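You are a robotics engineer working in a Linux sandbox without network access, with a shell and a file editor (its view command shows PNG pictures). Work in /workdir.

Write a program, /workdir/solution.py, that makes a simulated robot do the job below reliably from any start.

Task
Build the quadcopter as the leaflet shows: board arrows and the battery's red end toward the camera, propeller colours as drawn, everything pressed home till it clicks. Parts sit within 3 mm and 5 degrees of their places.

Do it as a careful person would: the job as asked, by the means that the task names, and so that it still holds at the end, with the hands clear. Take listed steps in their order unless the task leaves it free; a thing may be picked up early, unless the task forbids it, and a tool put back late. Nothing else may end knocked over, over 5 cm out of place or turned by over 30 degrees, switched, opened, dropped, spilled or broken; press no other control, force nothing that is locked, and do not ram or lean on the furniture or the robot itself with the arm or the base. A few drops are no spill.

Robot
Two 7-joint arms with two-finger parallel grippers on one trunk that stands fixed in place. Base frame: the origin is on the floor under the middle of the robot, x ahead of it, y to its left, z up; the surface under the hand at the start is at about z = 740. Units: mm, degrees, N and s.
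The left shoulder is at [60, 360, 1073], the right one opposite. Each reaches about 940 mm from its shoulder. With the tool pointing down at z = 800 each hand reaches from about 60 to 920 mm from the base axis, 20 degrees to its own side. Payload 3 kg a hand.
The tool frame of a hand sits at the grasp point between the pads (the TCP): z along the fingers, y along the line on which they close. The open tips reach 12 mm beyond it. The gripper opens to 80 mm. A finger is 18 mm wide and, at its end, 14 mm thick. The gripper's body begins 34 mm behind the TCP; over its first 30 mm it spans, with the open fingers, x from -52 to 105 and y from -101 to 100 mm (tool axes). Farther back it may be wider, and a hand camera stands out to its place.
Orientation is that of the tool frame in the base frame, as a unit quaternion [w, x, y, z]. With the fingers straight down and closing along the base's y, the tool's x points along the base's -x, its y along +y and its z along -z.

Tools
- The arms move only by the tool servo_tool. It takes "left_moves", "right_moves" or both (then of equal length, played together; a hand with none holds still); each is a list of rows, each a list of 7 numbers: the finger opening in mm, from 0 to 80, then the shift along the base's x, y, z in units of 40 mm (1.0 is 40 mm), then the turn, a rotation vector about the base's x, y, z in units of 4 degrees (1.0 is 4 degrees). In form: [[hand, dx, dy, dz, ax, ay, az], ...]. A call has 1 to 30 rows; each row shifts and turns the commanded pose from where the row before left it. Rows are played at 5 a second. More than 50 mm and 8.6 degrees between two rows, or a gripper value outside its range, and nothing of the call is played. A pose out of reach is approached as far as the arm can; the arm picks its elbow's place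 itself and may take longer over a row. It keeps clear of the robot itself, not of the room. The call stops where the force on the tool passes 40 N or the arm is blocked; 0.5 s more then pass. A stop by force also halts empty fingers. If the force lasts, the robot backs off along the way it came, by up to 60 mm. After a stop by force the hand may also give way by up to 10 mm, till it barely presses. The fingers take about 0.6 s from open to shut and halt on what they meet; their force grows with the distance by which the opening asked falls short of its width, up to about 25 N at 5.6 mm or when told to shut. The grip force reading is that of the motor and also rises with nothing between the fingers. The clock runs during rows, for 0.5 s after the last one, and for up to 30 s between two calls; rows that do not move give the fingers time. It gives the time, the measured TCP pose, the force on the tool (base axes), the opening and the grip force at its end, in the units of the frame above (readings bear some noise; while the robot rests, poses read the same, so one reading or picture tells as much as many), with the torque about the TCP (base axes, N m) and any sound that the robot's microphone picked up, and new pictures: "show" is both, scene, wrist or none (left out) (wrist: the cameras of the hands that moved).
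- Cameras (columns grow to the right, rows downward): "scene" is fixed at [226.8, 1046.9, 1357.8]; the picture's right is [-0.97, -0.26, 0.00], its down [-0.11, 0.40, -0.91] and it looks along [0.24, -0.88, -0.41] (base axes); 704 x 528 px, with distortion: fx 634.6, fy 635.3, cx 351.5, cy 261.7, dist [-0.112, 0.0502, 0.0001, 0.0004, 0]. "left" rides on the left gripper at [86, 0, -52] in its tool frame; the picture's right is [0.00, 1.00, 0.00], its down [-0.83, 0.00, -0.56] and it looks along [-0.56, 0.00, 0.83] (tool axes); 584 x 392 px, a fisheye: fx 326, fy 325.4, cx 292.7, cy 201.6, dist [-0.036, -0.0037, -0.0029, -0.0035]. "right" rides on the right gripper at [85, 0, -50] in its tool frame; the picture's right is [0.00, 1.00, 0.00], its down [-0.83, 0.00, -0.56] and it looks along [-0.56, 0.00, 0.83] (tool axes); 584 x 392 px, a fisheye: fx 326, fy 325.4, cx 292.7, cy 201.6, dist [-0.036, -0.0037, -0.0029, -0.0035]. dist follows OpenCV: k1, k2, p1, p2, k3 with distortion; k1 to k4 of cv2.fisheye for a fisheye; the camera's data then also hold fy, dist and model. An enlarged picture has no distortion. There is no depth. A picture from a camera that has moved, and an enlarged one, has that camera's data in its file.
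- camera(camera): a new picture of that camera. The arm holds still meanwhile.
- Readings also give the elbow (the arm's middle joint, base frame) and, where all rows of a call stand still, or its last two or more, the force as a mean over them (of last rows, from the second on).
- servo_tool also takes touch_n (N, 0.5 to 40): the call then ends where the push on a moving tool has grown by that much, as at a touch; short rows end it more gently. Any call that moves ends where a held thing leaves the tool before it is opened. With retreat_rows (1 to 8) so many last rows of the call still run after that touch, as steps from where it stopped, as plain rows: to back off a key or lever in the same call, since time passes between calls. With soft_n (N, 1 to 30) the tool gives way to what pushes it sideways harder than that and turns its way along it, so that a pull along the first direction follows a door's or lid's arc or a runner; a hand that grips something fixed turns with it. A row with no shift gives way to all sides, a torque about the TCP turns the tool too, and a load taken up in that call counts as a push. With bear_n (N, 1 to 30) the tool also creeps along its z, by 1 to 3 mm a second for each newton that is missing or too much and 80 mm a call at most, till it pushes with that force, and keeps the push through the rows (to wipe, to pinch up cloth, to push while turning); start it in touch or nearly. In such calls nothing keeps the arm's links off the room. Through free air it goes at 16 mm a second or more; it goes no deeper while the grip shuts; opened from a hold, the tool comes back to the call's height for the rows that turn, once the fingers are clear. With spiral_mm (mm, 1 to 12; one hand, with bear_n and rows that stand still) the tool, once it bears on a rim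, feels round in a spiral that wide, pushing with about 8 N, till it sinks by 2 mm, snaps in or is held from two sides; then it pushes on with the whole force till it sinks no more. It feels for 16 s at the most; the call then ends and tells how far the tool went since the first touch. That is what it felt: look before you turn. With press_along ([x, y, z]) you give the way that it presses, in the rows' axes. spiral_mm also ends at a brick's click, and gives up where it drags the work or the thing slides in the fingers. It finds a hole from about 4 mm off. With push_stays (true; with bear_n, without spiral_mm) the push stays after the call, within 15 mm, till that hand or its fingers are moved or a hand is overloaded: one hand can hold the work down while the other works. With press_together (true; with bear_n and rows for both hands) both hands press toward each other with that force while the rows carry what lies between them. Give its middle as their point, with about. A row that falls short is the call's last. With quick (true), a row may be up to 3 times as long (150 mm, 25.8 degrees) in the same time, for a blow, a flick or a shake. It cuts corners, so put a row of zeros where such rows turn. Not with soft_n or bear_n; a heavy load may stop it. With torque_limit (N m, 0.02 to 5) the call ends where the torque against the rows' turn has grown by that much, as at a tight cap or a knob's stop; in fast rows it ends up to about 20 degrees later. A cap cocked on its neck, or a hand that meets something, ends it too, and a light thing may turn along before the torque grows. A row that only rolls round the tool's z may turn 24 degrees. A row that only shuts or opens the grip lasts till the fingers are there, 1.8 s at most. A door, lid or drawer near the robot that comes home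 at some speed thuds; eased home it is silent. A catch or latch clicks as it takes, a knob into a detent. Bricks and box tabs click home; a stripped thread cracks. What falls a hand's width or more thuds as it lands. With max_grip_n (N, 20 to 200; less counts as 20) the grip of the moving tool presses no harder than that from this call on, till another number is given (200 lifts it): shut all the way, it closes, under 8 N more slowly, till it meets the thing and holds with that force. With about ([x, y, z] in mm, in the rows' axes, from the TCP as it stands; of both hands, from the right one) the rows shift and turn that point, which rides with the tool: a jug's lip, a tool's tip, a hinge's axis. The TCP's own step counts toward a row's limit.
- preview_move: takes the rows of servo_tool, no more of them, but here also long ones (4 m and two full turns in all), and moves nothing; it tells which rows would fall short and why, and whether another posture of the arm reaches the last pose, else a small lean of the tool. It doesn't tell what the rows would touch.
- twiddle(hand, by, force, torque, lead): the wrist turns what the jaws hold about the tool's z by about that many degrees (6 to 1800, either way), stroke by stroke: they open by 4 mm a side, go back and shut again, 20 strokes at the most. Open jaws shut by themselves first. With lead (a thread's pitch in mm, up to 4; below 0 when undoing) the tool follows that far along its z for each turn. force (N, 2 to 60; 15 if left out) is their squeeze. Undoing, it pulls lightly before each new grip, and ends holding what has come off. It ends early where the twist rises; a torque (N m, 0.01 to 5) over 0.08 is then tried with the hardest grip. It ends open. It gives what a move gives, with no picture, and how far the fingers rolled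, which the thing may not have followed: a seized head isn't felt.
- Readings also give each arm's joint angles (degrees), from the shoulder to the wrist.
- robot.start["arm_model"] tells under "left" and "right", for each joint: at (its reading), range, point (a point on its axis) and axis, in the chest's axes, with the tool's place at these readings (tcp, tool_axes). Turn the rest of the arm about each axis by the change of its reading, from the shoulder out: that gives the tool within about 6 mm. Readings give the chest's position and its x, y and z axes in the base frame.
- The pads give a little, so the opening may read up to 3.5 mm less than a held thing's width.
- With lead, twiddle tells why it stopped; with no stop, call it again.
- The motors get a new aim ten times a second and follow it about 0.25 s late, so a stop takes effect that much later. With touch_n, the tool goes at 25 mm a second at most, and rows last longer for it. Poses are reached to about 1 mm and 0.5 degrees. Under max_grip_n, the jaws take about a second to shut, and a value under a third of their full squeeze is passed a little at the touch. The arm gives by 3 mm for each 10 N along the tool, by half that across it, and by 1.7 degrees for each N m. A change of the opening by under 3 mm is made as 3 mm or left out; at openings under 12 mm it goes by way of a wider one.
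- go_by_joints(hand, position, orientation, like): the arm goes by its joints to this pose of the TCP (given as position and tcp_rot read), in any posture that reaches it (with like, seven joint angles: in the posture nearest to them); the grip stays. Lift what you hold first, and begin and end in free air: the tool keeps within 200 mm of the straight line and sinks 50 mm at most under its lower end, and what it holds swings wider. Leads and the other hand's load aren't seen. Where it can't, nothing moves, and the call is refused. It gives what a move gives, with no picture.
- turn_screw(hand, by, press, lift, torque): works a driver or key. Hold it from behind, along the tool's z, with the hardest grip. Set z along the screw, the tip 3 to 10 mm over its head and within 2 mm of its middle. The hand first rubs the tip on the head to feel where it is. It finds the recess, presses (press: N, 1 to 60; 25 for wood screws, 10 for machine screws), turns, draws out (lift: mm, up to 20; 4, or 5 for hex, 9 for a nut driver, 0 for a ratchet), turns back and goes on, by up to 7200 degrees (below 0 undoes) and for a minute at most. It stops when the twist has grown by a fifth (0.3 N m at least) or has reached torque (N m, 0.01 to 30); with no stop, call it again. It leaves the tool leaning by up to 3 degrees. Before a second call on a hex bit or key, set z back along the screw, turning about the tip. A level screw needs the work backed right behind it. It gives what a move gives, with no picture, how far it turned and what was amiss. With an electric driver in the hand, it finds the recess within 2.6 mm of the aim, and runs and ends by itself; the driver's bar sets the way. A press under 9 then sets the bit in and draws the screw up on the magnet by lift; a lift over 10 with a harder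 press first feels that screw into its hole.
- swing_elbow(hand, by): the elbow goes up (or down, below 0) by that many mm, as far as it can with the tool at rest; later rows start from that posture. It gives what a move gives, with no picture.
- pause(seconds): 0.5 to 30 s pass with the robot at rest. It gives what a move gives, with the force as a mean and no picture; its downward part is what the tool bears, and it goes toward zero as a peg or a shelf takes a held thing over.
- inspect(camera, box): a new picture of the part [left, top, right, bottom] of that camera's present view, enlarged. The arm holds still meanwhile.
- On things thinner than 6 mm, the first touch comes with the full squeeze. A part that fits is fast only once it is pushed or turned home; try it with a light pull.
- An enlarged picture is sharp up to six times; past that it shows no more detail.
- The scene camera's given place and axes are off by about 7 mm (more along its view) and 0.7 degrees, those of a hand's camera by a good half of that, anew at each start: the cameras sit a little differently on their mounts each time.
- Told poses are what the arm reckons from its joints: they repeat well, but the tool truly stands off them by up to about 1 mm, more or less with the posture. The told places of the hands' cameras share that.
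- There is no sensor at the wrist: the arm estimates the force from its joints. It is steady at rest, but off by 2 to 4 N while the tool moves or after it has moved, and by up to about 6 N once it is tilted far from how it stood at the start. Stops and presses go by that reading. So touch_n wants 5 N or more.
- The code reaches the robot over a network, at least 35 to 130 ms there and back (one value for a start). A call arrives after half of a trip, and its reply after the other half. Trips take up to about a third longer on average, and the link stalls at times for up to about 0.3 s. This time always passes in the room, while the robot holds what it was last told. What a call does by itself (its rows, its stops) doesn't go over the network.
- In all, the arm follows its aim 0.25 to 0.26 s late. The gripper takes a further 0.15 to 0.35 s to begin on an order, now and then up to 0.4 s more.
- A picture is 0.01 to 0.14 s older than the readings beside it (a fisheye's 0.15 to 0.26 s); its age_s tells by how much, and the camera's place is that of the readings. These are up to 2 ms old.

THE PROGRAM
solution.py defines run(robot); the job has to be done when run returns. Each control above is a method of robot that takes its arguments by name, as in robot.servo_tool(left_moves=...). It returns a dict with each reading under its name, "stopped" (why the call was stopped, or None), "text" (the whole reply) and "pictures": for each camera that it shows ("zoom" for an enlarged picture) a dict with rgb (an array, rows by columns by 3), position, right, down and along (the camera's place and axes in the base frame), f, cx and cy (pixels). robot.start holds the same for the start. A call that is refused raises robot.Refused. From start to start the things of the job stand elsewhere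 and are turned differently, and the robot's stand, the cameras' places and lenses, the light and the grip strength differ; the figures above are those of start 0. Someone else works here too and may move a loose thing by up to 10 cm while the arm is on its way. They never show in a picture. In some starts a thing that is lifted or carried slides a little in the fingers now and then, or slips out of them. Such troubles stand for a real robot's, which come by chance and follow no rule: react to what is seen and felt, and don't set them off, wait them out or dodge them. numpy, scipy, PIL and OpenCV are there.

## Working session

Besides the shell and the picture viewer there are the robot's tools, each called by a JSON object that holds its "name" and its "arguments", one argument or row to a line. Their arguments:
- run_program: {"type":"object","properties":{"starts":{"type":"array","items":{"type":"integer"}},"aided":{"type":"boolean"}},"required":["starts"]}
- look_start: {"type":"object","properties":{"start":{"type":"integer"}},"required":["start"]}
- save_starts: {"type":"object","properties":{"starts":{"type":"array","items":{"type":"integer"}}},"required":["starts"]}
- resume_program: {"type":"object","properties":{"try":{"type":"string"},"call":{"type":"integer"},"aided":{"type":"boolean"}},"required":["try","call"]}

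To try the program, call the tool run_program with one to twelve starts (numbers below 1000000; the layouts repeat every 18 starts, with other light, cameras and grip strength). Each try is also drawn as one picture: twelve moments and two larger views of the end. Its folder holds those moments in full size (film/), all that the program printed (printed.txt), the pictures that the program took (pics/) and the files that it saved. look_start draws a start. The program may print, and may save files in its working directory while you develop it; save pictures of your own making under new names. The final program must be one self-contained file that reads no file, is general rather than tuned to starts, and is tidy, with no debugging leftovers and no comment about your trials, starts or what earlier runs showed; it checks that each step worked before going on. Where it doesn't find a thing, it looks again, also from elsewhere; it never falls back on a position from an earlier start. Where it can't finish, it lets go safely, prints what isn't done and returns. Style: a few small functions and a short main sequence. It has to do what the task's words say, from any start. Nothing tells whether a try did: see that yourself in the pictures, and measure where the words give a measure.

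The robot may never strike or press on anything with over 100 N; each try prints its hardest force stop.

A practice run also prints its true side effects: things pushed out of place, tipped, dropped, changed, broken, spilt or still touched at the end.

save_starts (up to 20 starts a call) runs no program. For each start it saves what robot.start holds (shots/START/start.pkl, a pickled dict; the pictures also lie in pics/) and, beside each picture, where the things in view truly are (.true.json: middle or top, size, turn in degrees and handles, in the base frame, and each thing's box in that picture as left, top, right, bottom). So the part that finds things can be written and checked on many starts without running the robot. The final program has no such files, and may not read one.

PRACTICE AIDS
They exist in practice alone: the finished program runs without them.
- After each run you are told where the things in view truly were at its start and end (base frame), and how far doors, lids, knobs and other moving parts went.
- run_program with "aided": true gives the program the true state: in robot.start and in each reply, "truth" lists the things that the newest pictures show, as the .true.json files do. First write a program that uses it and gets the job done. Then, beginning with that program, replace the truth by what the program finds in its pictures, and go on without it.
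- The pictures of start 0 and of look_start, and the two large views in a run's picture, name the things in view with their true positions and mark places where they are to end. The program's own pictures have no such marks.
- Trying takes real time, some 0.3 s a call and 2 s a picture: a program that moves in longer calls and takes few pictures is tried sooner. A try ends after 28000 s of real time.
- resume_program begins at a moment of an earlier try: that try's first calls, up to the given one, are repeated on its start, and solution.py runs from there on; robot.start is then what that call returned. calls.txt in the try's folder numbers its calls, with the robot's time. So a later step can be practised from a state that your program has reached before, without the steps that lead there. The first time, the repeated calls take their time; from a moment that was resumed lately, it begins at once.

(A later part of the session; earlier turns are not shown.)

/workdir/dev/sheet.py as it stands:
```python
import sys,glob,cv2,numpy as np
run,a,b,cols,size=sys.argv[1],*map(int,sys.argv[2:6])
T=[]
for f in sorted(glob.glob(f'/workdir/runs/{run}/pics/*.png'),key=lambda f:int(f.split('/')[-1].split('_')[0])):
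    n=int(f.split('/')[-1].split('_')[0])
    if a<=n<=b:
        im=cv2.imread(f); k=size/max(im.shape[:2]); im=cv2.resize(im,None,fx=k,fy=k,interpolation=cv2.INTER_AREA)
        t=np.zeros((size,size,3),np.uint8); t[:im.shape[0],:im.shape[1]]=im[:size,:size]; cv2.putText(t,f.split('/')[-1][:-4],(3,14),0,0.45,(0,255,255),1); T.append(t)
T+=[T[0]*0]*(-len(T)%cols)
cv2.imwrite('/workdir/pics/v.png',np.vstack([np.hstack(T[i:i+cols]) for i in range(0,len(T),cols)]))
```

```bash
cd /workdir; sed -n 1100,1420p solution.py
```

```text
    return np.linalg.norm((T - arm.T)[:3, 3]) / 10 + np.linalg.norm(untwist(inv(T) @ arm.T)[3:]) * 15


def plan_sweep(bench, kind, seat, turn):
    """The cheapest (cost, arm, path) on which the shut finger tips push a propeller back by a turn to its seat."""
    relief, place, options = bench.relief(), bench.frame @ seat, []
    blades = apply(place, kind.shape.points)
    for radius, blade, yaw, tilt in itertools.product((50, 36), (0, 180), range(0, 360, 30), TILTS[:4]):
        hand = pose(yaw=heading(place[:3, 0]) + yaw, pitch=tilt)
        track = apply(place, ring(radius, 8, corners=360) * [1, np.sign(turn), 1])
        arc = [shift(point) @ hand for point in track[blade:blade + 180]]
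        end = next(k for k, T in enumerate(arc) if np.abs(apply(inv(T), blades)[:, :2] / [9, 14]).max(1).min() > 1)
        path = arc[end:end + int(abs(turn) + 1100 / radius):4][::-1]
        options += [(np.mean([relief.cost(arm, T, 0) for T in path[::3] + path[-1:]]) + detour(arm, path[0]) + 50 - radius,
                     arm, path) for arm in bench.arms]
    return min(options, key=lambda option: option[0])


def plan_press(bench, kind, seat):
    """The cheapest (cost, arm, pose of the hand) for pressing on a fitted part."""
    relief, options = bench.relief(), []
    for arm, T in tip_poses(bench, apply(bench.frame @ seat, [0, 0, kind.top]), 15, TILTS[:5]):
        options.append((relief.cost(arm, pose(z=2) @ T, 12) + lean_cost(T) + detour(arm, T), arm, T))
    return min(options, key=lambda option: option[0])


def ways_out(relief, piece):
    """(cost, motions) pairs for sliding and turning a piece on the table; the motions lead there step by step."""
    shape = piece.kind.shape
    points, middle = apply(piece.T, shape.points), apply(piece.T, shape.middle)
    disc = np.vstack([ring(shape.radius + margin, 0) for margin in (-10, 5, 20, 35)])
    for slide, turn in itertools.product(np.r_[ring(36, 0, corners=24), ring(70, 0, corners=24)], (0, -25, 25, -50, 50)):
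        motions = [pose(*middle + share * slide, share * turn) @ shift(-middle) for share in (0.25, 0.5, 0.75, 1)]
        rubs = np.mean([relief.under(apply(M, points)) > points[:, 2] + 1 for M in motions])
        end = middle + slide
        visits = sum(np.linalg.norm(T[:2, 3] - end[:2]) < 25 for _, T in relief.flops)
        yield (700 * rubs + 150 * np.mean(relief.under(disc + end) > TABLE) + np.linalg.norm(end[:2] - [520, 0]) / 6
               + 60 * visits + abs(turn) / 8, motions)


def plan_drag(bench, piece):
    """The cheapest (cost, arm, start, end) for drawing a piece into the open under the finger tips."""
    relief, shape, best = bench.relief(piece), piece.kind.shape, (np.inf, None, None, None)
    points, ways = apply(piece.T, shape.points), cheapest(ways_out(relief, piece), 60)
    sides = np.diag(np.ptp(shape.corners, axis=0))
    for offset in np.r_[[[0, 0, 0]], 0.3 * sides, -0.3 * sides, 0.42 * sides[:1], -0.42 * sides[:1]]:
        spot = apply(piece.T, shape.middle + offset)
        top = np.max(points[np.linalg.norm((points - spot)[:, :2], axis=1) < 9, 2], initial=spot[2])
        starts = cheapest(((relief.cost(arm, T, 0) + np.linalg.norm(offset), arm, T)
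                           for arm, T in tip_poses(bench, [*spot[:2], top], 15, (0, 12, 22, -20, 45))), 20)
        for (cost, arm, T), (extra, motions) in itertools.product(starts, ways):
            if cost + extra < best[0]:
                total = cost + extra + np.mean([relief.cost(arm, M @ T, 0) for M in motions])
                best = min(best, (total, arm, T, motions[-1] @ T), key=lambda option: option[0])
    return best


def way_over(arm, relief, stops, riders, gap):
    """Poses in short steps through the stops, raised where need be to stay the gap over everything."""
    path = stops[:1] + [T for a, b in zip(stops, stops[1:]) for T in arm.between(a, b, 11, 2.8)]
    clouds = [arm_points(arm, T, *riders) for T in path]
    room = np.array([max(relief.clearance(cloud, 6), relief.clearance(cloud) - 50) for cloud in clouds])
    room = np.minimum(room, [cloud[:, 2].min() - TABLE - 24 for cloud in clouds])
    level, index = np.array([T[2, 3] for T in path]), np.arange(len(path))
    apart = np.maximum(np.abs(index - index[:, None]) - 2, 0)
    heights = np.max(np.minimum(level + np.maximum(gap - room, 0), 1200) - 9 * apart, 1)
    return [shift([0, 0, max(0, high - low)]) @ T for T, high, low in zip(path, heights, level)]


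def walk(arm, path, opening):
    """Follows a path in free air.  Where the elbow would stray too far it is swung back first, or else the
    arm feels its way."""
    for lead in (4, 3, 2, 1, 0):
        count = arm.safe_steps(arm.joints, path, arm.room)
        if count == len(path):
            return arm.play(path, opening)
        if not arm.play(path[:max(count - lead, 0)], opening):
            return False
        path = path[max(count - lead, 0):]
        series = max(arm.swings(arm.joints, arm.aim), key=lambda series: (
            arm.safe_steps(series[-1], [arm.aim] + path, arm.room - 10), -abs(series[-1][2])))
        if arm.safe_steps(series[-1], [arm.aim] + path, arm.room) > arm.safe_steps(arm.joints, path, arm.room) + 1:
            arm.swing(series)
    cramped = arm.safe_steps(arm.joints, path, arm.room) < arm.safe_steps(arm.joints, path, np.inf)
    return arm.play(path, opening, **({"touch_n": 15} if cramped else {}))


def travel(arm, relief, goal, load=None, opening=None):
    """Brings the hand to a pose in free air, low with a load."""
    arm.untwine()
    riders = [hand_points(max(arm.width, opening or 0))] + ([] if load is None else [load])
    gap, pace, ways = (25, 3, []) if load is None else (12, 2, [])
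    for pull, *upright in ((0, 0, 0), (0.3, 0, 0), (0.6, 0, 0), (0.1, 0, 1), (0.1, 1, 0), (0.1, 1, 1)):
        ends = [pose(*arm.coordinates(T)[:4]) if flag else T for T, flag in zip((arm.aim, goal), upright)]
        inner = [pose(*pull * ([440, 60 * arm.sign] - T[:2, 3])) @ T for T in ends if pull]
        path = way_over(arm, relief, [arm.aim, *inner, goal], riders, gap)
        ways.append((max(T[2, 3] for T in path) + 80 * (pull + any(upright)) - 20 * min(0, *map(arm.ease, path)), path))
    path = min(ways, key=lambda way: way[0])[1]
    path = arm.between(arm.aim, path[0], 11 * pace) + path[pace::pace] + path[-1:] + arm.between(path[-1], goal, 11 * pace)
    if not walk(arm, path + [goal], opening):
        raise Astray(f"the hand was stopped on its way ({arm.stop})", arm.T[:3, 3])
    if 4 < np.linalg.norm((arm.T - goal)[:3, 3]) < 25:
        arm.move(goal, stride=10)
    if np.linalg.norm(untwist(inv(goal) @ arm.T) * [1, 1, 1, 60, 60, 60]) > 15:
        relief.flops.append((arm, goal))
        raise Astray("the hand does not get there", goal[:3, 3])


# ---------------------------------------------------------------- looking closely

def around(shape, T, margin):
    return np.vstack([apply(T, shape.corners) + step for step in margin * np.r_[np.eye(3), -np.eye(3)]])


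def see_frame(bench, arm, *blockers):
    """Measures the frame again."""
    points = around(bench.built, bench.frame, 8)
    shown = ~arm.view([(hand_shape(arm.width), arm.T)]).hidden(points)
    view = arm.picture(points[shown] if shown.any() else None, blockers)
    slack = [3, 3, 0.7, 0.2, 0.2, 2]
    T, support = refine([view], bench.built, bench.frame, slack, (3, 2, 1.2, 0.7, 0.5))
    if support < 0.68:
        guesses = turned(bench.frame, FRAME.shape, range(-9, 10, 3))
        T, support = best_fit([(T, support), locate(view, bench.built, guesses, 25, slack, True, 1.0),
                               locate(view, bench.built, guesses, 5, slack, False, 1.0)])
    if support < 0.56:
        raise Astray("the frame has moved", bench.frame[:3, 3])
    bench.frame = T


def see_piece(bench, arm, piece):
    """Measures a loose piece again."""
    view = arm.picture(around(piece.kind.shape, piece.T, 14), [(bench.built, bench.frame)])
    T, support = identify(view, piece.kind, apply(piece.T, piece.kind.patch[:3]), 13, piece.T, rests=piece.rests)
    if support < 0.6:
        raise Astray("the " + piece.kind.name + " has moved", piece.T[:3, 3])
    piece.T = T @ pose(yaw=heading(T[:3, :2].T @ piece.T[:3, 0])) if piece.kind is MOTOR else T


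def check_hold(grasp):
    if grasp.arm.width < 1.5:
        raise Astray("the " + grasp.piece.kind.name + " is not in the fingers", grasp.arm.T[:3, 3])


def see_load(grasp):
    """Measures how the piece sits in the fingers."""
    arm, shape = grasp.arm, grasp.piece.kind.shape
    check_hold(grasp)
    view = arm.picture(around(shape, arm.T @ inv(grasp.G), 8))
    start, slack, spans = arm.T @ inv(grasp.G), [2, 2, 2, 2, 2, 2], (2, 1.2, 0.7, 0.4, 0.25)
    T, support = refine([view], shape, start, slack, spans)
    if support < 0.72:
        yaws = range(-24, 25, 8) if grasp.piece.kind in PROPELLERS else [0]
        guesses = [arm.T @ pose(0.56 * depth, 0, -0.83 * depth, pitch=pitch) @ inv(grasp.G) @ pose(yaw=yaw)
                   for depth in (-6, -3, 0, 3, 6) for pitch in range(-18, 19, 6) for yaw in yaws]
        other = refine([view], shape, locate(view, shape, guesses, 8, slack, False, 3.0)[0], slack, spans)
        T, support = best_fit([(T, support), other])
    if support < 0.5:
        raise Astray("the " + grasp.piece.kind.name + " sits askew in the fingers", arm.T[:3, 3])
    grasp.G = inv(T) @ arm.T


def see_seat(bench, arm, kind, seat):
    """How far a part stands off its seat (mm, with 0.4 for each degree of lean); infinite if it isn't seen there."""
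    place = bench.frame @ seat
    others = assembly([part for part in bench.fitted if part[1] is not seat])
    view = arm.picture(around(kind.shape, place, 12), [(others, bench.frame)])
    T, support = best_fit(refine([view], kind.shape, pose(z=z) @ place, [1, 1, 2, 2, 2, 3], (1.5, 1, 0.7, 0.4))
                          for z in (0, 1.5, 3))
    if support < 0.66 or facing_right(view, kind, T) < 0:
        return np.inf
    return max(np.linalg.norm((T - place)[:3, 3]), 0.4 * angle(T[:3, 2], place[:3, 2]))


def see_blades(bench, arm, kind, seat, expected):
    """By how much the propeller on a seat is turned from the way that it is drawn."""
    place = bench.frame @ seat
    view = arm.picture(apply(place, ring(58, 5)), [(bench.built, bench.frame)])
    T, support = locate(view, kind.shape, turned(pose(z=1) @ place, kind.shape, range(0, 180, 3)), 2, [1, 1, 1, 2, 2, 3])
    return ((heading((inv(place) @ T)[:3, 0]) if support > 0.55 else expected) + 90) % 180 - 90


# ---------------------------------------------------------------- looking round

def park(bench, arm):
    if np.linalg.norm((arm.T - arm.rest)[:3, 3]) > 20:
        travel(arm, bench.relief(), arm.rest)


def use(bench, arm):
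    """Gets the other arm out of the way."""
    for other in bench.arms:
        if other is not arm:
            park(bench, other)


def zoom_in(arm, kind, spot, margin=6):
    """An enlarged view of a spot, and the pose and support of a part that rests there."""
    reach = 1.3 * kind.patch[3] + margin
    size = np.linalg.norm(kind.shape.corners - kind.patch[:3], axis=1).max() + reach / 2
    view = arm.picture(spot + np.r_[ring(size, -12), ring(size, 25)])
    T, support = identify(view, kind, spot, reach)
    return view, T, support


def find_frame(bench, arm, chart):
    """The frame's pose, if it shows in the chart.  A camera that is not yet set right may misjudge its height."""
    heights, slack = ([0], [15, 15, 0.7, 0.2, 0.2, 3]) if arm.calibrated else ([0, -10, 10], [15, 15, 15, 3, 3, 3])
    kind = replace(LADEN if any(part is BATTERY for part, _ in bench.fitted) else FRAME,
                   shape=bench.built, rests=[pose(z=z) for z in heights])
    for spot in chart.spots(kind)[:3]:
        view, T, support = zoom_in(arm, kind, spot, 26)
        if T is not None:
            T, support = refine([view], kind.shape, T, slack, (4, 3, 2, 1.2, 0.7, 0.45))
        if support > 0.62:
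            return T
    return None


def circle(bench, arm, point, sides):
    """Brings the camera to face a point from these sides, (yaw, pitch) pairs, as far as it can; halts at each."""
    relief = bench.relief()
    for yaw, pitch in sides:
        poses = [arm.facing(point, heading(point - arm.shoulder) + arm.sign * yaw * share, pitch + lean, 250)
                 for share in (1, 0.7, 0.4) for lean in (0, 10, -10, -20, 20)]
        stand = next((T for T in poses if arm.ease(T) > 12 and relief.cost(arm, T, 69) < 100), None)
        if stand is not None:
            travel(arm, relief, stand)
            yield stand


def examine(bench, arm, kind, spot, view):
    """Looks at a doubtful spot from more sides, for a piece that may have tumbled."""
    bench.examined.append((kind, spot))
    size, views = kind.shape.radius + kind.patch[3] + 20, [view]
    for _ in circle(bench, arm, spot, [(70, -5), (-85, -5)]):
        views.append(arm.picture(spot + np.r_[ring(size, -12), ring(size, 35)]))
    T, support = recognise(views, kind, spot) if len(views) > 1 else (None, 0)
    if support > 0.68 and not bench.claimed(apply(T, kind.patch[:3]), kind.colour):
        bench.loose.append(Piece(kind, T, [pose(z=-TABLE) @ T]))


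def scan(bench, arm):
    """Looks from where the arm stands for whatever is missing.  Gives the chart of that view."""
    view = arm.picture()
    chart, doubts = Chart(view), []
    if bench.frame is None:
        bench.frame = find_frame(bench, arm, chart)
    for kind in KINDS if bench.frame is not None and arm.calibrated else []:
        spots = sorted(chart.spots(kind), key=lambda spot: kind is AERIAL and bench.covers(spot))
        spots, enough = (spot for spot in spots if not bench.claimed(spot, kind.colour)), len(doubts) + 3
        while bench.missing(kind) > 0 and len(doubts) < enough and (spot := next(spots, None)) is not None:
            view, T, support = zoom_in(arm, kind, spot)
            needed = 0.68 if bench.mat is None else 0.78 if np.linalg.norm(spot - bench.frame[:3, 3]) > 135 else np.inf
            if support > needed and not bench.claimed(apply(T, kind.patch[:3]), kind.colour):
                bench.loose.append(Piece(kind, T))
            else:
                doubts.append((-support, kind, spot, view))
    for _, kind, spot, view in cheapest(doubts, 6) if bench.mat is not None else []:
        if bench.missing(kind) > 0 and not any(other is kind and np.linalg.norm(seen - spot) < 20
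                                               for other, seen in bench.examined):
            examine(bench, arm, kind, spot, view)
    return chart


def stands(bench, arm, offset=0):
    """Poses high over the arm's own half of the table."""
    x = (600 if bench.frame is None else bench.frame[0, 3]) - offset
    near, far = np.clip([x - 130, x + 40], 380, 680)
    return [pose(a, arm.sign * (b + offset) - 15, 1085, 0, pitch)
            for a, b, pitch in [(far, 40, 12), (near, 40, 25), (near, 290, 25), (far, 290, 12)]]


def survey(bench, arm, offset=0, done=lambda: False):
    """Scans from one stand after the other.  Gives the charts."""
    charts = []
    for stand in stands(bench, arm, offset):
        if not done():
            use(bench, arm)
            travel(arm, bench.relief(), stand, opening=80)
            charts.append(scan(bench, arm))
    return charts


def seek(bench, done):
    """Surveys with one arm and the other, then from other stands, till done."""
    for offset, arm in itertools.product((0, 70), bench.arms):
        survey(bench, arm, offset, done)
        bench.examined = []
    return done()


def calibrate(bench, arm):
    """Finds how the camera really sits on the hand, and how clear it is, from four views of the frame."""
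    middle, fits = apply(bench.frame, [0, 0, DECK]), []
    use(bench, arm)
    for _ in circle(bench, arm, middle, [(0, 15), (70, 0), (-10, -15), (-85, 0)]):
        view = arm.picture(around(FRAME.shape, bench.frame, 22))
        guesses = [shift(depth * unit(middle - view.eye)) @ T for depth in (0, -8, 8, -16, 16)
                   for T in turned(bench.frame, FRAME.shape, (0, -3, 3))]
        T, support = best_fit(refine([view], FRAME.shape, start, [15, 15, 15, 3, 3, 3], (4, 3, 2, 1.2, 0.7, 0.4))
                              for _, start in search([view], FRAME.shape, guesses, 28, 1.0)[:3])
        fits.append((view.T @ inv(arm.correction), inv(view.T) @ T, support))
    fits = [fit for fit in fits if fit[2] > max(0.58, *(0.7 * other[2] for other in fits))]
    if len(fits) < 3:
        raise Astray("the frame has moved", middle)
    told, seen, supports = zip(*fits)
    marks = np.array([(x, y, 22) for x, y in CUPS] + [(0, 0, 120)])
    level = pose(*bench.frame[:2, 3], TABLE, heading(bench.frame[:3, 0]))

    def misfit(v):
        frame = level @ pose(*v[6:])
        return np.r_[np.ravel([apply(a @ twist(v[:6]) @ b, marks) - apply(frame, marks) for a, b in zip(told, seen)]),
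                     2 * v[8], 0.05 * v[:3]]

    fit = least_squares(misfit, np.zeros(10), loss="soft_l1", f_scale=0.7, x_scale=[1, 1, 1, .005, .005, .005, 1, 1, 1, .5])
    if np.std(fit.fun) > 0.8:
        raise Astray("the frame did not hold still", middle)
    arm.correction, arm.calibrated, arm.clarity = twist(fit.x[:6]), True, (np.mean(supports) * arm.clarity / 0.8) ** 0.7
    bench.frame = level @ pose(*fit.x[6:])
```

```bash
cd /workdir; sed -n 1420,1727p solution.py
```

```text
def look_round(bench):
    """Finds the frame, sets the cameras right by it, and maps the pieces and their surroundings."""
    charts = []
    if not seek(bench, lambda: bench.frame is not None):
        raise Astray("the frame is nowhere to be seen", [550, 0], 6)
    for arm in bench.arms:
        if not arm.calibrated:
            calibrate(bench, arm)
        charts += survey(bench, arm)
    bench.mat, bench.ground, wall = read_ground(charts)
    for arm in bench.arms:
        arm.room = np.clip(min([y for y in arm.sign * wall if y > 0], default=700) - 130, 400, 560)
    seek(bench, lambda: not any(map(bench.missing, KINDS)))


# ---------------------------------------------------------------- handling

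def take(bench, grasp):
    """Picks a piece up.  Tells False, and leaves it, if a close look shows that this grasp won't do."""
    arm, piece = grasp.arm, grasp.piece
    use(bench, arm)
    travel(arm, bench.relief(), pose(z=45) @ piece.T @ grasp.G, opening=grasp.width + PLAY)
    expected = piece.T @ grasp.G
    bench.loose.remove(piece)
    see_piece(bench, arm, piece)
    goal = piece.T @ grasp.G
    if np.linalg.norm(untwist(inv(goal) @ expected) * [1, 1, 2, 30, 30, 30]) > 6:
        bench.loose.append(piece)
        return False
    if arm.settle(pose(z=28) @ goal) and arm.move(pose(z=7) @ goal, stride=4, touch_n=9):
        arm.move(goal, stride=1.8, touch_n=9)
    if (arm.T - goal)[2, 3] > 2.5:
        bench.flops.append((arm, goal))
        raise Astray("something is in the way of the fingers", goal[:3, 3])
    arm.grip(0)
    grasp.G = inv(piece.T) @ arm.T
    bench.held = grasp
    arm.move(pose(z=18) @ arm.aim, stride=6)
    if piece.kind in PROPELLERS and piece.rests is None and piece.T[2, 3] > TABLE + 20:
        bench.add_peg(piece.T[:3, 3])
    check_hold(grasp)
    return True


def carry(bench, grasp, goal):
    travel(grasp.arm, bench.relief(), goal, grasp.load())
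    check_hold(grasp)


def release(bench, arm, gap, back=0):
    """Opens by a gap and lifts the hand, after drawing it back along the fingers."""
    arm.grip(arm.width + gap)
    bench.held = None
    withdrawn = pose(z=back / 5) @ arm.aim @ pose(z=back)
    arm.move(withdrawn, pose(z=45) @ withdrawn, stride=12)


def set_down(bench, grasp, T):
    """Puts the held piece on the table."""
    carry(bench, grasp, pose(z=15) @ T @ grasp.G)
    with suppress(Astray):
        see_load(grasp)
    grasp.arm.move(pose(z=-2) @ T @ grasp.G, stride=2, touch_n=6)
    release(bench, grasp.arm, 13, 45 * (grasp.piece.kind.lean(T) > 17))


def line_up(bench, grasp, seat):
    """Brings the held piece to just over its seat.  Gives the hand's pose for the piece being home."""
    arm, kind = grasp.arm, grasp.piece.kind
    for height in (kind.entry + 6, kind.entry + 2):
        see_load(grasp)
        see_frame(bench, arm, (kind.shape, arm.T @ inv(grasp.G)))
        goal = bench.frame @ seat @ grasp.G
        arm.settle(pose(z=height) @ goal)
    return goal


def lower(bench, grasp, goal):
    """Lowers the held piece gently, and feels for the way in where it catches.  Tells whether it went in."""
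    arm = grasp.arm
    arm.move(pose(z=-1) @ goal, stride=1.4, touch_n=6)
    check_hold(grasp)
    for coax, height in ((arm.bear, 2), (arm.feel, 2.9)):
        if (arm.T - goal)[2, 3] > height and not bench.clicked():
            coax()
            check_hold(grasp)
    if np.linalg.norm((goal - arm.T)[:2, 3]) > 2:
        arm.bear(6, pose(*(goal - arm.T)[:2, 3]))      # takes the frame back to where it was
    if (arm.T - goal)[2, 3] < 2.9 or bench.clicked():
        return True
    arm.move(pose(z=grasp.piece.kind.entry + 8) @ arm.aim, stride=3)
    return False


def point_blades(bench, arm, kind, seat):
    """Pushes a propeller round on its shaft till it points as drawn, unless it has already clicked fast.
    Gives the seat, turned as it then lies."""
    drawn = shift(seat[:3, 3])
    turn = see_blades(bench, arm, kind, drawn, heading(seat[:3, 0]))
    for _ in range(0 if bench.clicked() else 3):
        cost, arm, path = plan_sweep(bench, kind, drawn, turn) if abs(turn) > 2.5 else (np.inf, arm, None)
        if cost == np.inf:
            break
        path = inv(bench.frame) @ path
        use(bench, arm)
        travel(arm, bench.relief(), pose(z=30) @ bench.frame @ path[0], opening=0)
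        see_frame(bench, arm)
        path = list(bench.frame @ path)
        if arm.settle(path[0]):
            arm.play(path + path[-1:] * 2, touch_n=9)
        arm.move(pose(z=15) @ arm.aim, pose(z=45) @ arm.aim, stride=10)
        turn = see_blades(bench, arm, kind, drawn, 0)
        bench.tried = kind, drawn @ pose(yaw=turn)
    return drawn @ pose(yaw=turn)


def put_in(bench, grasp, seat):
    """Brings the held piece into its seat and lets it go."""
    arm, kind = grasp.arm, grasp.piece.kind
    carry(bench, grasp, pose(z=kind.entry + 20) @ bench.frame @ seat @ grasp.G)
    bench.tried = kind, seat
    bench.flops.append((arm, arm.T))      # stands unless all goes well
    for other in bench.arms:
        other.sounds = ""
    if not any(lower(bench, grasp, line_up(bench, grasp, seat)) for _ in range(3)):
        raise Astray("the " + kind.name + " does not go in", arm.T[:3, 3])
    with suppress(Astray):      # the frame may hang askew on the part
        see_frame(bench, arm, (kind.shape, arm.T @ inv(grasp.G)))
    if np.linalg.norm((bench.frame @ seat @ grasp.G - arm.T)[:2, 3]) > 4:
        raise Astray("the frame has moved", bench.frame[:3, 3])
    release(bench, arm, 9)
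    see_frame(bench, arm, (kind.shape, bench.frame @ seat))
    if see_seat(bench, arm, kind, seat) > 4:
        arm.grip(0)
        bench.held = grasp      # it may have clung to a finger
        raise Astray("the " + kind.name + " is not in its seat", arm.T[:3, 3])
    bench.record(bench.fitted + [(kind, point_blades(bench, arm, kind, seat) if kind in PROPELLERS else seat)])


def press_home(bench, kind, seat):
    """Presses a seated part with the finger tips, harder and harder till it clicks.  The green board has no
    catch, so it is measured instead.  A part that twice does not go home counts as loose again."""
    _, arm, goal = plan_press(bench, kind, seat)
    place = inv(bench.frame) @ goal
    use(bench, arm)
    travel(arm, bench.relief(), pose(z=16) @ goal, opening=9)
    see_frame(bench, arm)
    goal = bench.frame @ place
    arm.settle(pose(z=10) @ goal)
    arm.move(pose(z=-1) @ goal, stride=2, touch_n=6)
    bench.flops.append((arm, goal))
    for force in (15, 23) if kind is GREEN else (15, 23, 30, 35):
        if not bench.clicked() and (arm.T - goal)[2, 3] < 6:
            arm.press(force)
    arm.move(pose(z=1) @ arm.T, stride=6)
    arm.move(pose(z=45) @ arm.T, stride=12)
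    see_frame(bench, arm)
    if not (bench.clicked() or kind is GREEN and see_seat(bench, arm, kind, seat) < 2.5):
        if len(bench.flops) > 1:
            bench.record(bench.fitted[:-1])
        raise Astray("the " + kind.name + " has not clicked home", goal[:3, 3])
    bench.pressed, bench.flops = True, []


def drag(bench, piece):
    """Draws a piece that the fingers can't get round into the open.  Tells False if there is no way to."""
    cost, arm, start, end = plan_drag(bench, piece)
    if cost == np.inf:
        return False
    use(bench, arm)
    travel(arm, bench.relief(), pose(z=25) @ start, opening=0)
    bench.flops.append((arm, start))
    bench.loose.remove(piece)
    arm.move(pose(z=-4) @ start, stride=2, touch_n=6)
    if arm.T[2, 3] < apply(piece.T, piece.kind.shape.corners)[:, 2].max() + 18:
        arm.bear(6, end @ inv(start))
    arm.move(pose(z=40) @ arm.aim, stride=8)
    look_again(bench, arm.T[:2, 3])
    return True


def handle(bench, cost, grasp, seat, piece):
    """Puts a piece in, or where it can be taken for that.  Tells False if nothing can be done with it."""
    tipped, indirect = piece.kind.lean(piece.T) > 17, [np.inf]
    if cost > (150 if piece.kind is AERIAL else 60):
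        indirect = plan_righting(bench, piece) if tipped else plan_relay(bench, piece, seat)
    if indirect[0] < cost:
        _, grasp, T = indirect
        if take(bench, grasp):
            set_down(bench, grasp, T)
            look_again(bench, T[:2, 3]) if tipped else bench.loose.append(Piece(piece.kind, T))
    elif grasp is None:
        return drag(bench, piece)
    else:
        if take(bench, grasp):
            put_in(bench, grasp, seat)
    return True


def advance(bench):
    """Goes on with a piece of the present step: one that has tumbled, else the easiest."""
    step = bench.steps()[0]
    plans = [(*plan_direct(bench, piece, seat), piece) for kind, seat in step for piece in bench.loose if piece.kind is kind]
    if not any(handle(bench, *plan) for plan in sorted(plans, key=lambda plan: (plan[3].rests is None, plan[0]))):
        raise Astray("the " + step[0][0].name + " is out of sight or reach", bench.frame[:3, 3], 6)


# ---------------------------------------------------------------- when something goes wrong

def free_hands(bench):
    """Lifts the hands clear, and lays a piece that is still held on a bare part of the mat."""
    grasp = bench.held
    for arm in bench.arms:
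        if arm.T[2, 3] < TABLE + 120:
            arm.move(pose(z=35) @ arm.aim, stride=8)
    if grasp is not None and grasp.arm.width > 2.5:
        relief = bench.relief()
        grasp.width = grasp.arm.width + 1
        places = [laid_at(grasp.piece, spot, yaw)
                  for spot in free_spots(bench, relief, grasp.piece.kind.shape.radius + 18)[:25]
                  for yaw in range(0, 360, 45)]
        set_down(bench, grasp,
                 min(places, key=lambda T: grasp.cost(relief, T) + np.linalg.norm((T - grasp.arm.T)[:2, 3]) / 10))
    bench.held = None
    return grasp.arm.T[:2, 3] if grasp else None


def look_again(bench, near):
    """Checks what lay near a place and finds what is missing, from close by first."""
    relief, spot = bench.relief(), np.r_[near, TABLE]
    options = [(arm, arm.facing(spot, heading(spot - arm.shoulder) + turn, pitch, 300))
               for arm in bench.arms for turn in (0, -40, 40) for pitch in (20, 8, -5)]
    arm, stand = min(options, key=lambda option: relief.cost(*option, 69) - option[1][0, 2] * 30
                     + np.linalg.norm((option[1] - option[0].T)[:3, 3]) / 10)
    use(bench, arm)
    travel(arm, relief, stand, opening=80)
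    bench.examined = []
    for piece in [piece for piece in bench.loose if np.linalg.norm(piece.T[:2, 3] - near) < 110]:
        try:
            see_piece(bench, arm, piece)
        except Astray:
            bench.loose.remove(piece)
    try:
        if np.linalg.norm(bench.frame[:2, 3] - near) < 200:
            see_frame(bench, arm)
            if bench.tried and bench.missing(bench.tried[0]) > 0 and see_seat(bench, arm, *bench.tried) < 4:
                bench.record(bench.fitted + [bench.tried])
    except Astray:
        bench.frame = None
    scan(bench, arm)
    if not seek(bench, lambda: bench.frame is not None and not any(map(bench.missing, KINDS))) and bench.frame is None:
        raise Astray("the frame is nowhere to be seen", near, 6)


def recover(bench, near):
    laid = free_hands(bench)
    look_again(bench, near if laid is None else laid)


# ---------------------------------------------------------------- the job

def build(bench, patience=20):
    """Works through the leaflet, and looks again whenever something goes wrong."""
    near = None
    for _ in range(250):
        try:
            if bench.mat is None or bench.frame is None:
                bench.frame = None
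                look_round(bench)
            elif near is not None:
                recover(bench, near)
            elif not bench.pressed:
                press_home(bench, *bench.fitted[-1])
            elif bench.steps():
                advance(bench)
            else:
                return
            near = None
        except Exception as error:      # a refused call or a failed fit is met in the same way
            trouble = error if isinstance(error, Astray) else Astray(repr(error), [550, 0], 3)
            print("Trouble:", trouble)
            near, patience = trouble.near, patience - trouble.weight
            if patience < 0:
                return


def finish(bench):
    """Lays down what is still held, parks the hands and tells what is not done."""
    with suppress(Exception):
        free_hands(bench)
    for arm in bench.arms:
        with suppress(Exception):
            park(bench, arm)
    undone = [kind.name + " not fitted" for step in bench.steps() for kind, _ in step]
    undone += [] if bench.pressed else [bench.fitted[-1][0].name + " not pressed home"]
    undone += [kind.name + " not turned as drawn" for kind, seat in bench.fitted
               if kind in PROPELLERS and abs(seat[1, 0]) > 0.09]
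    print("Not done: " + ", ".join(undone) if undone else "The quadcopter is built.")


def run(robot):
    bench = Bench([Arm(robot, "left"), Arm(robot, "right")])
    for arm in bench.arms:
        arm.move(pose(*arm.T[:2, 3], 1120), arm.rest)
    build(bench)
    finish(bench)
```

```bash
cd /workdir/dev; python3 - <<'E'
import glob,re
for s in (2026,2028,2030,2035):
    fs=sorted(int(f.split('/')[-1].split('_')[0]) for f in glob.glob(f'/workdir/runs/057_start{s}/pics/*.png'))
    print(s,len(fs),fs[-60:])
E
python3 sheet.py 057_start2028 520 640 7 260
```

```text
2026 209 [483, 484, 486, 494, 497, 504, 505, 507, 508, 512, 516, 517, 518, 520, 526, 528, 537, 538, 540, 541, 545, 548, 549, 550, 552, 556, 558, 562, 564, 572, 575, 582, 583, 585, 586, 593, 596, 597, 601, 602, 603, 604, 605, 607, 609, 611, 614, 617, 626, 627, 631, 632, 637, 640, 641, 642, 645, 649, 651, 658]
2028 205 [441, 445, 446, 453, 456, 457, 459, 467, 470, 479, 480, 483, 484, 489, 492, 493, 494, 496, 505, 509, 518, 519, 521, 522, 527, 530, 531, 532, 535, 542, 545, 553, 554, 556, 557, 563, 566, 567, 568, 570, 574, 576, 580, 583, 587, 589, 598, 601, 611, 612, 614, 615, 618, 621, 622, 623, 625, 629, 631, 639]
2030 215 [485, 491, 493, 501, 502, 504, 505, 508, 511, 512, 516, 523, 526, 535, 536, 538, 539, 547, 550, 551, 552, 554, 561, 563, 570, 571, 575, 576, 582, 585, 586, 587, 589, 596, 599, 608, 609, 612, 613, 618, 621, 622, 623, 625, 629, 631, 638, 640, 650, 651, 655, 656, 659, 662, 663, 664, 666, 670, 672, 680]
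2035 210 [481, 485, 486, 491, 494, 495, 498, 506, 508, 515, 516, 520, 521, 528, 531, 532, 533, 535, 543, 546, 554, 555, 557, 558, 563, 566, 567, 568, 570, 576, 580, 587, 588, 592, 593, 596, 599, 600, 601, 604, 608, 610, 616, 618, 622, 624, 632, 635, 644, 645, 647, 648, 653, 656, 657, 658, 665, 669, 671, 679]
```

View /workdir/pics/v.png

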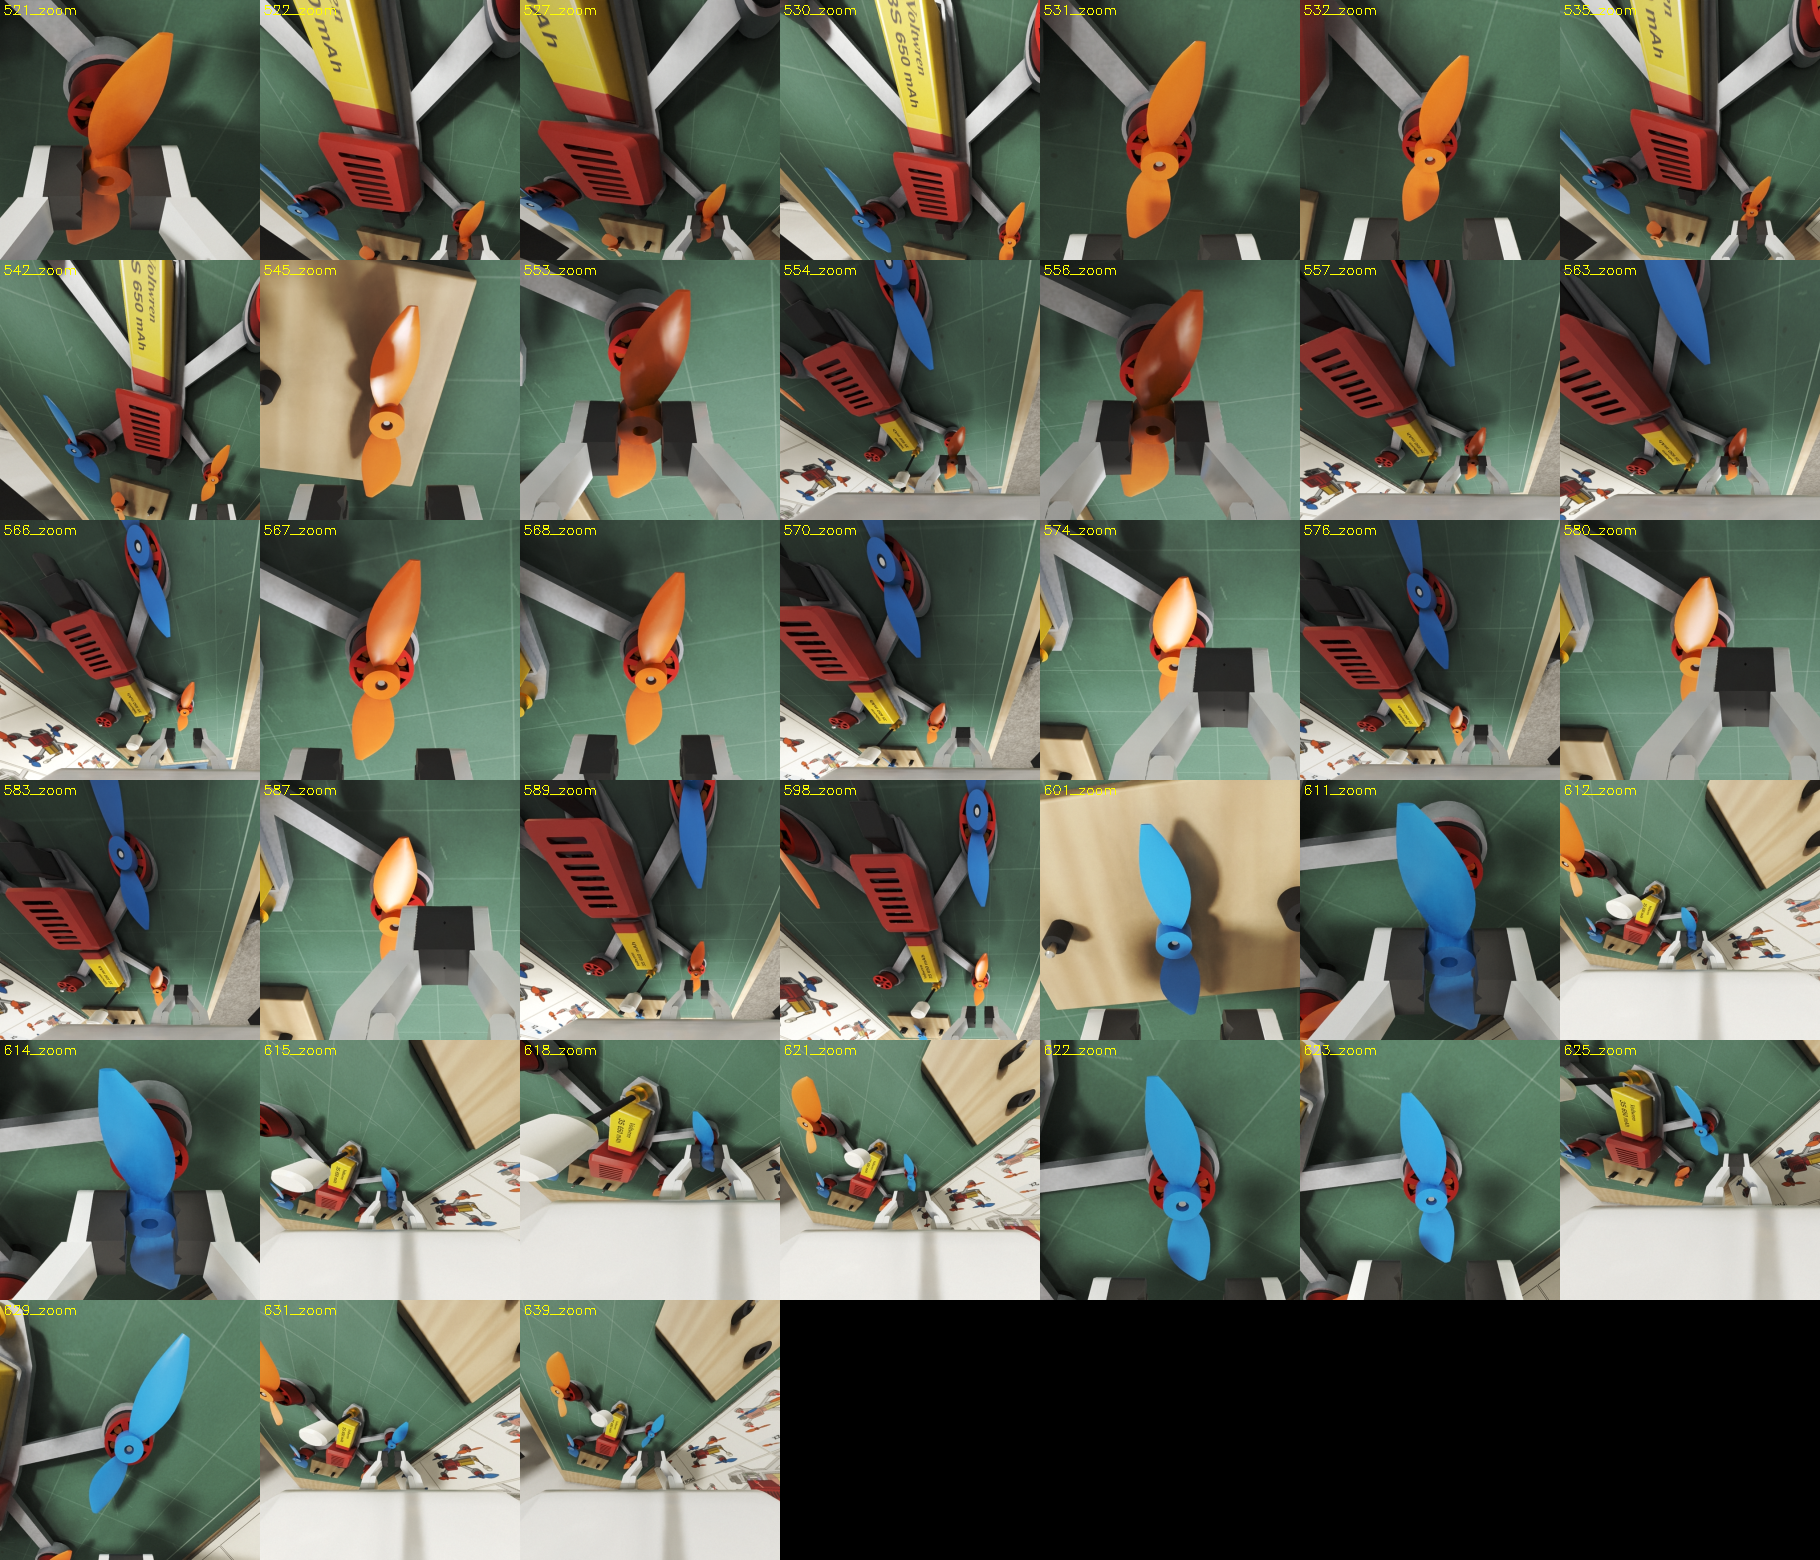

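```bash
cd /workdir/dev; python3 sheet.py 057_start2026 470 612 8 230; cp /workdir/pics/v.png /workdir/pics/v2026.png; tail -n 100 /workdir/runs/057_start2028/calls.txt | awk '{printf "%s:%s:%s  ", $1,$2,$4} END {print ""}'
```

```text
490:773.3:servo_tool  491:775.3:servo_tool  492:776.6:servo_tool  493:778.2:servo_tool  494:778.3:inspect  495:785.6:servo_tool  496:789.8:servo_tool  497:789.9:inspect  498:791.5:servo_tool  499:792.5:servo_tool  500:794.5:servo_tool  501:796.0:servo_tool  502:797.2:servo_tool  503:798.8:servo_tool  504:802.9:servo_tool  505:802.9:inspect  506:803.1:inspect  507:805.7:servo_tool  508:805.8:inspect  509:806.0:inspect  510:808.4:servo_tool  511:810.2:servo_tool  512:812.2:servo_tool  513:814.4:servo_tool  514:814.5:inspect  515:817.6:servo_tool  516:819.3:servo_tool  517:819.4:inspect  518:821.1:inspect  519:821.4:inspect  520:826.8:servo_tool  521:826.9:inspect  522:830.2:servo_tool  523:833.4:servo_tool  524:835.4:servo_tool  525:835.4:inspect  526:839.7:servo_tool  527:839.8:inspect  528:843.0:servo_tool  529:845.4:servo_tool  530:847.3:servo_tool  531:847.4:inspect  532:851.9:servo_tool  533:852.0:inspect  534:855.6:servo_tool  535:858.0:servo_tool  536:860.0:servo_tool  537:860.0:inspect  538:863.3:servo_tool  539:863.4:inspect  540:865.8:servo_tool  541:866.8:servo_tool  542:867.7:servo_tool  543:869.7:servo_tool  544:871.7:servo_tool  545:873.7:servo_tool  546:875.0:servo_tool  547:876.6:servo_tool  548:876.7:inspect  549:883.5:servo_tool  550:888.1:servo_tool  551:888.2:inspect  552:889.8:servo_tool  553:890.8:servo_tool  554:891.8:servo_tool  555:893.7:servo_tool  556:895.3:servo_tool  557:896.3:servo_tool  558:897.9:servo_tool  559:901.3:servo_tool  560:901.3:inspect  561:901.5:inspect  562:904.5:servo_tool  563:904.5:inspect  564:904.7:inspect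  565:907.0:servo_tool  566:909.7:servo_tool  567:909.8:inspect  568:912.5:servo_tool  569:914.3:servo_tool  570:914.4:inspect  571:915.7:inspect  572:916.1:inspect  573:921.5:servo_tool  574:921.5:inspect  575:925.0:servo_tool  576:929.2:servo_tool  577:931.2:servo_tool  578:931.2:inspect  579:934.3:servo_tool  580:934.4:inspect  581:936.9:servo_tool  582:938.9:servo_tool  583:940.8:servo_tool  584:942.8:servo_tool  585:944.2:servo_tool  586:945.7:servo_tool  587:945.8:inspect  588:949.0:servo_tool  589:953.4:servo_tool  
```

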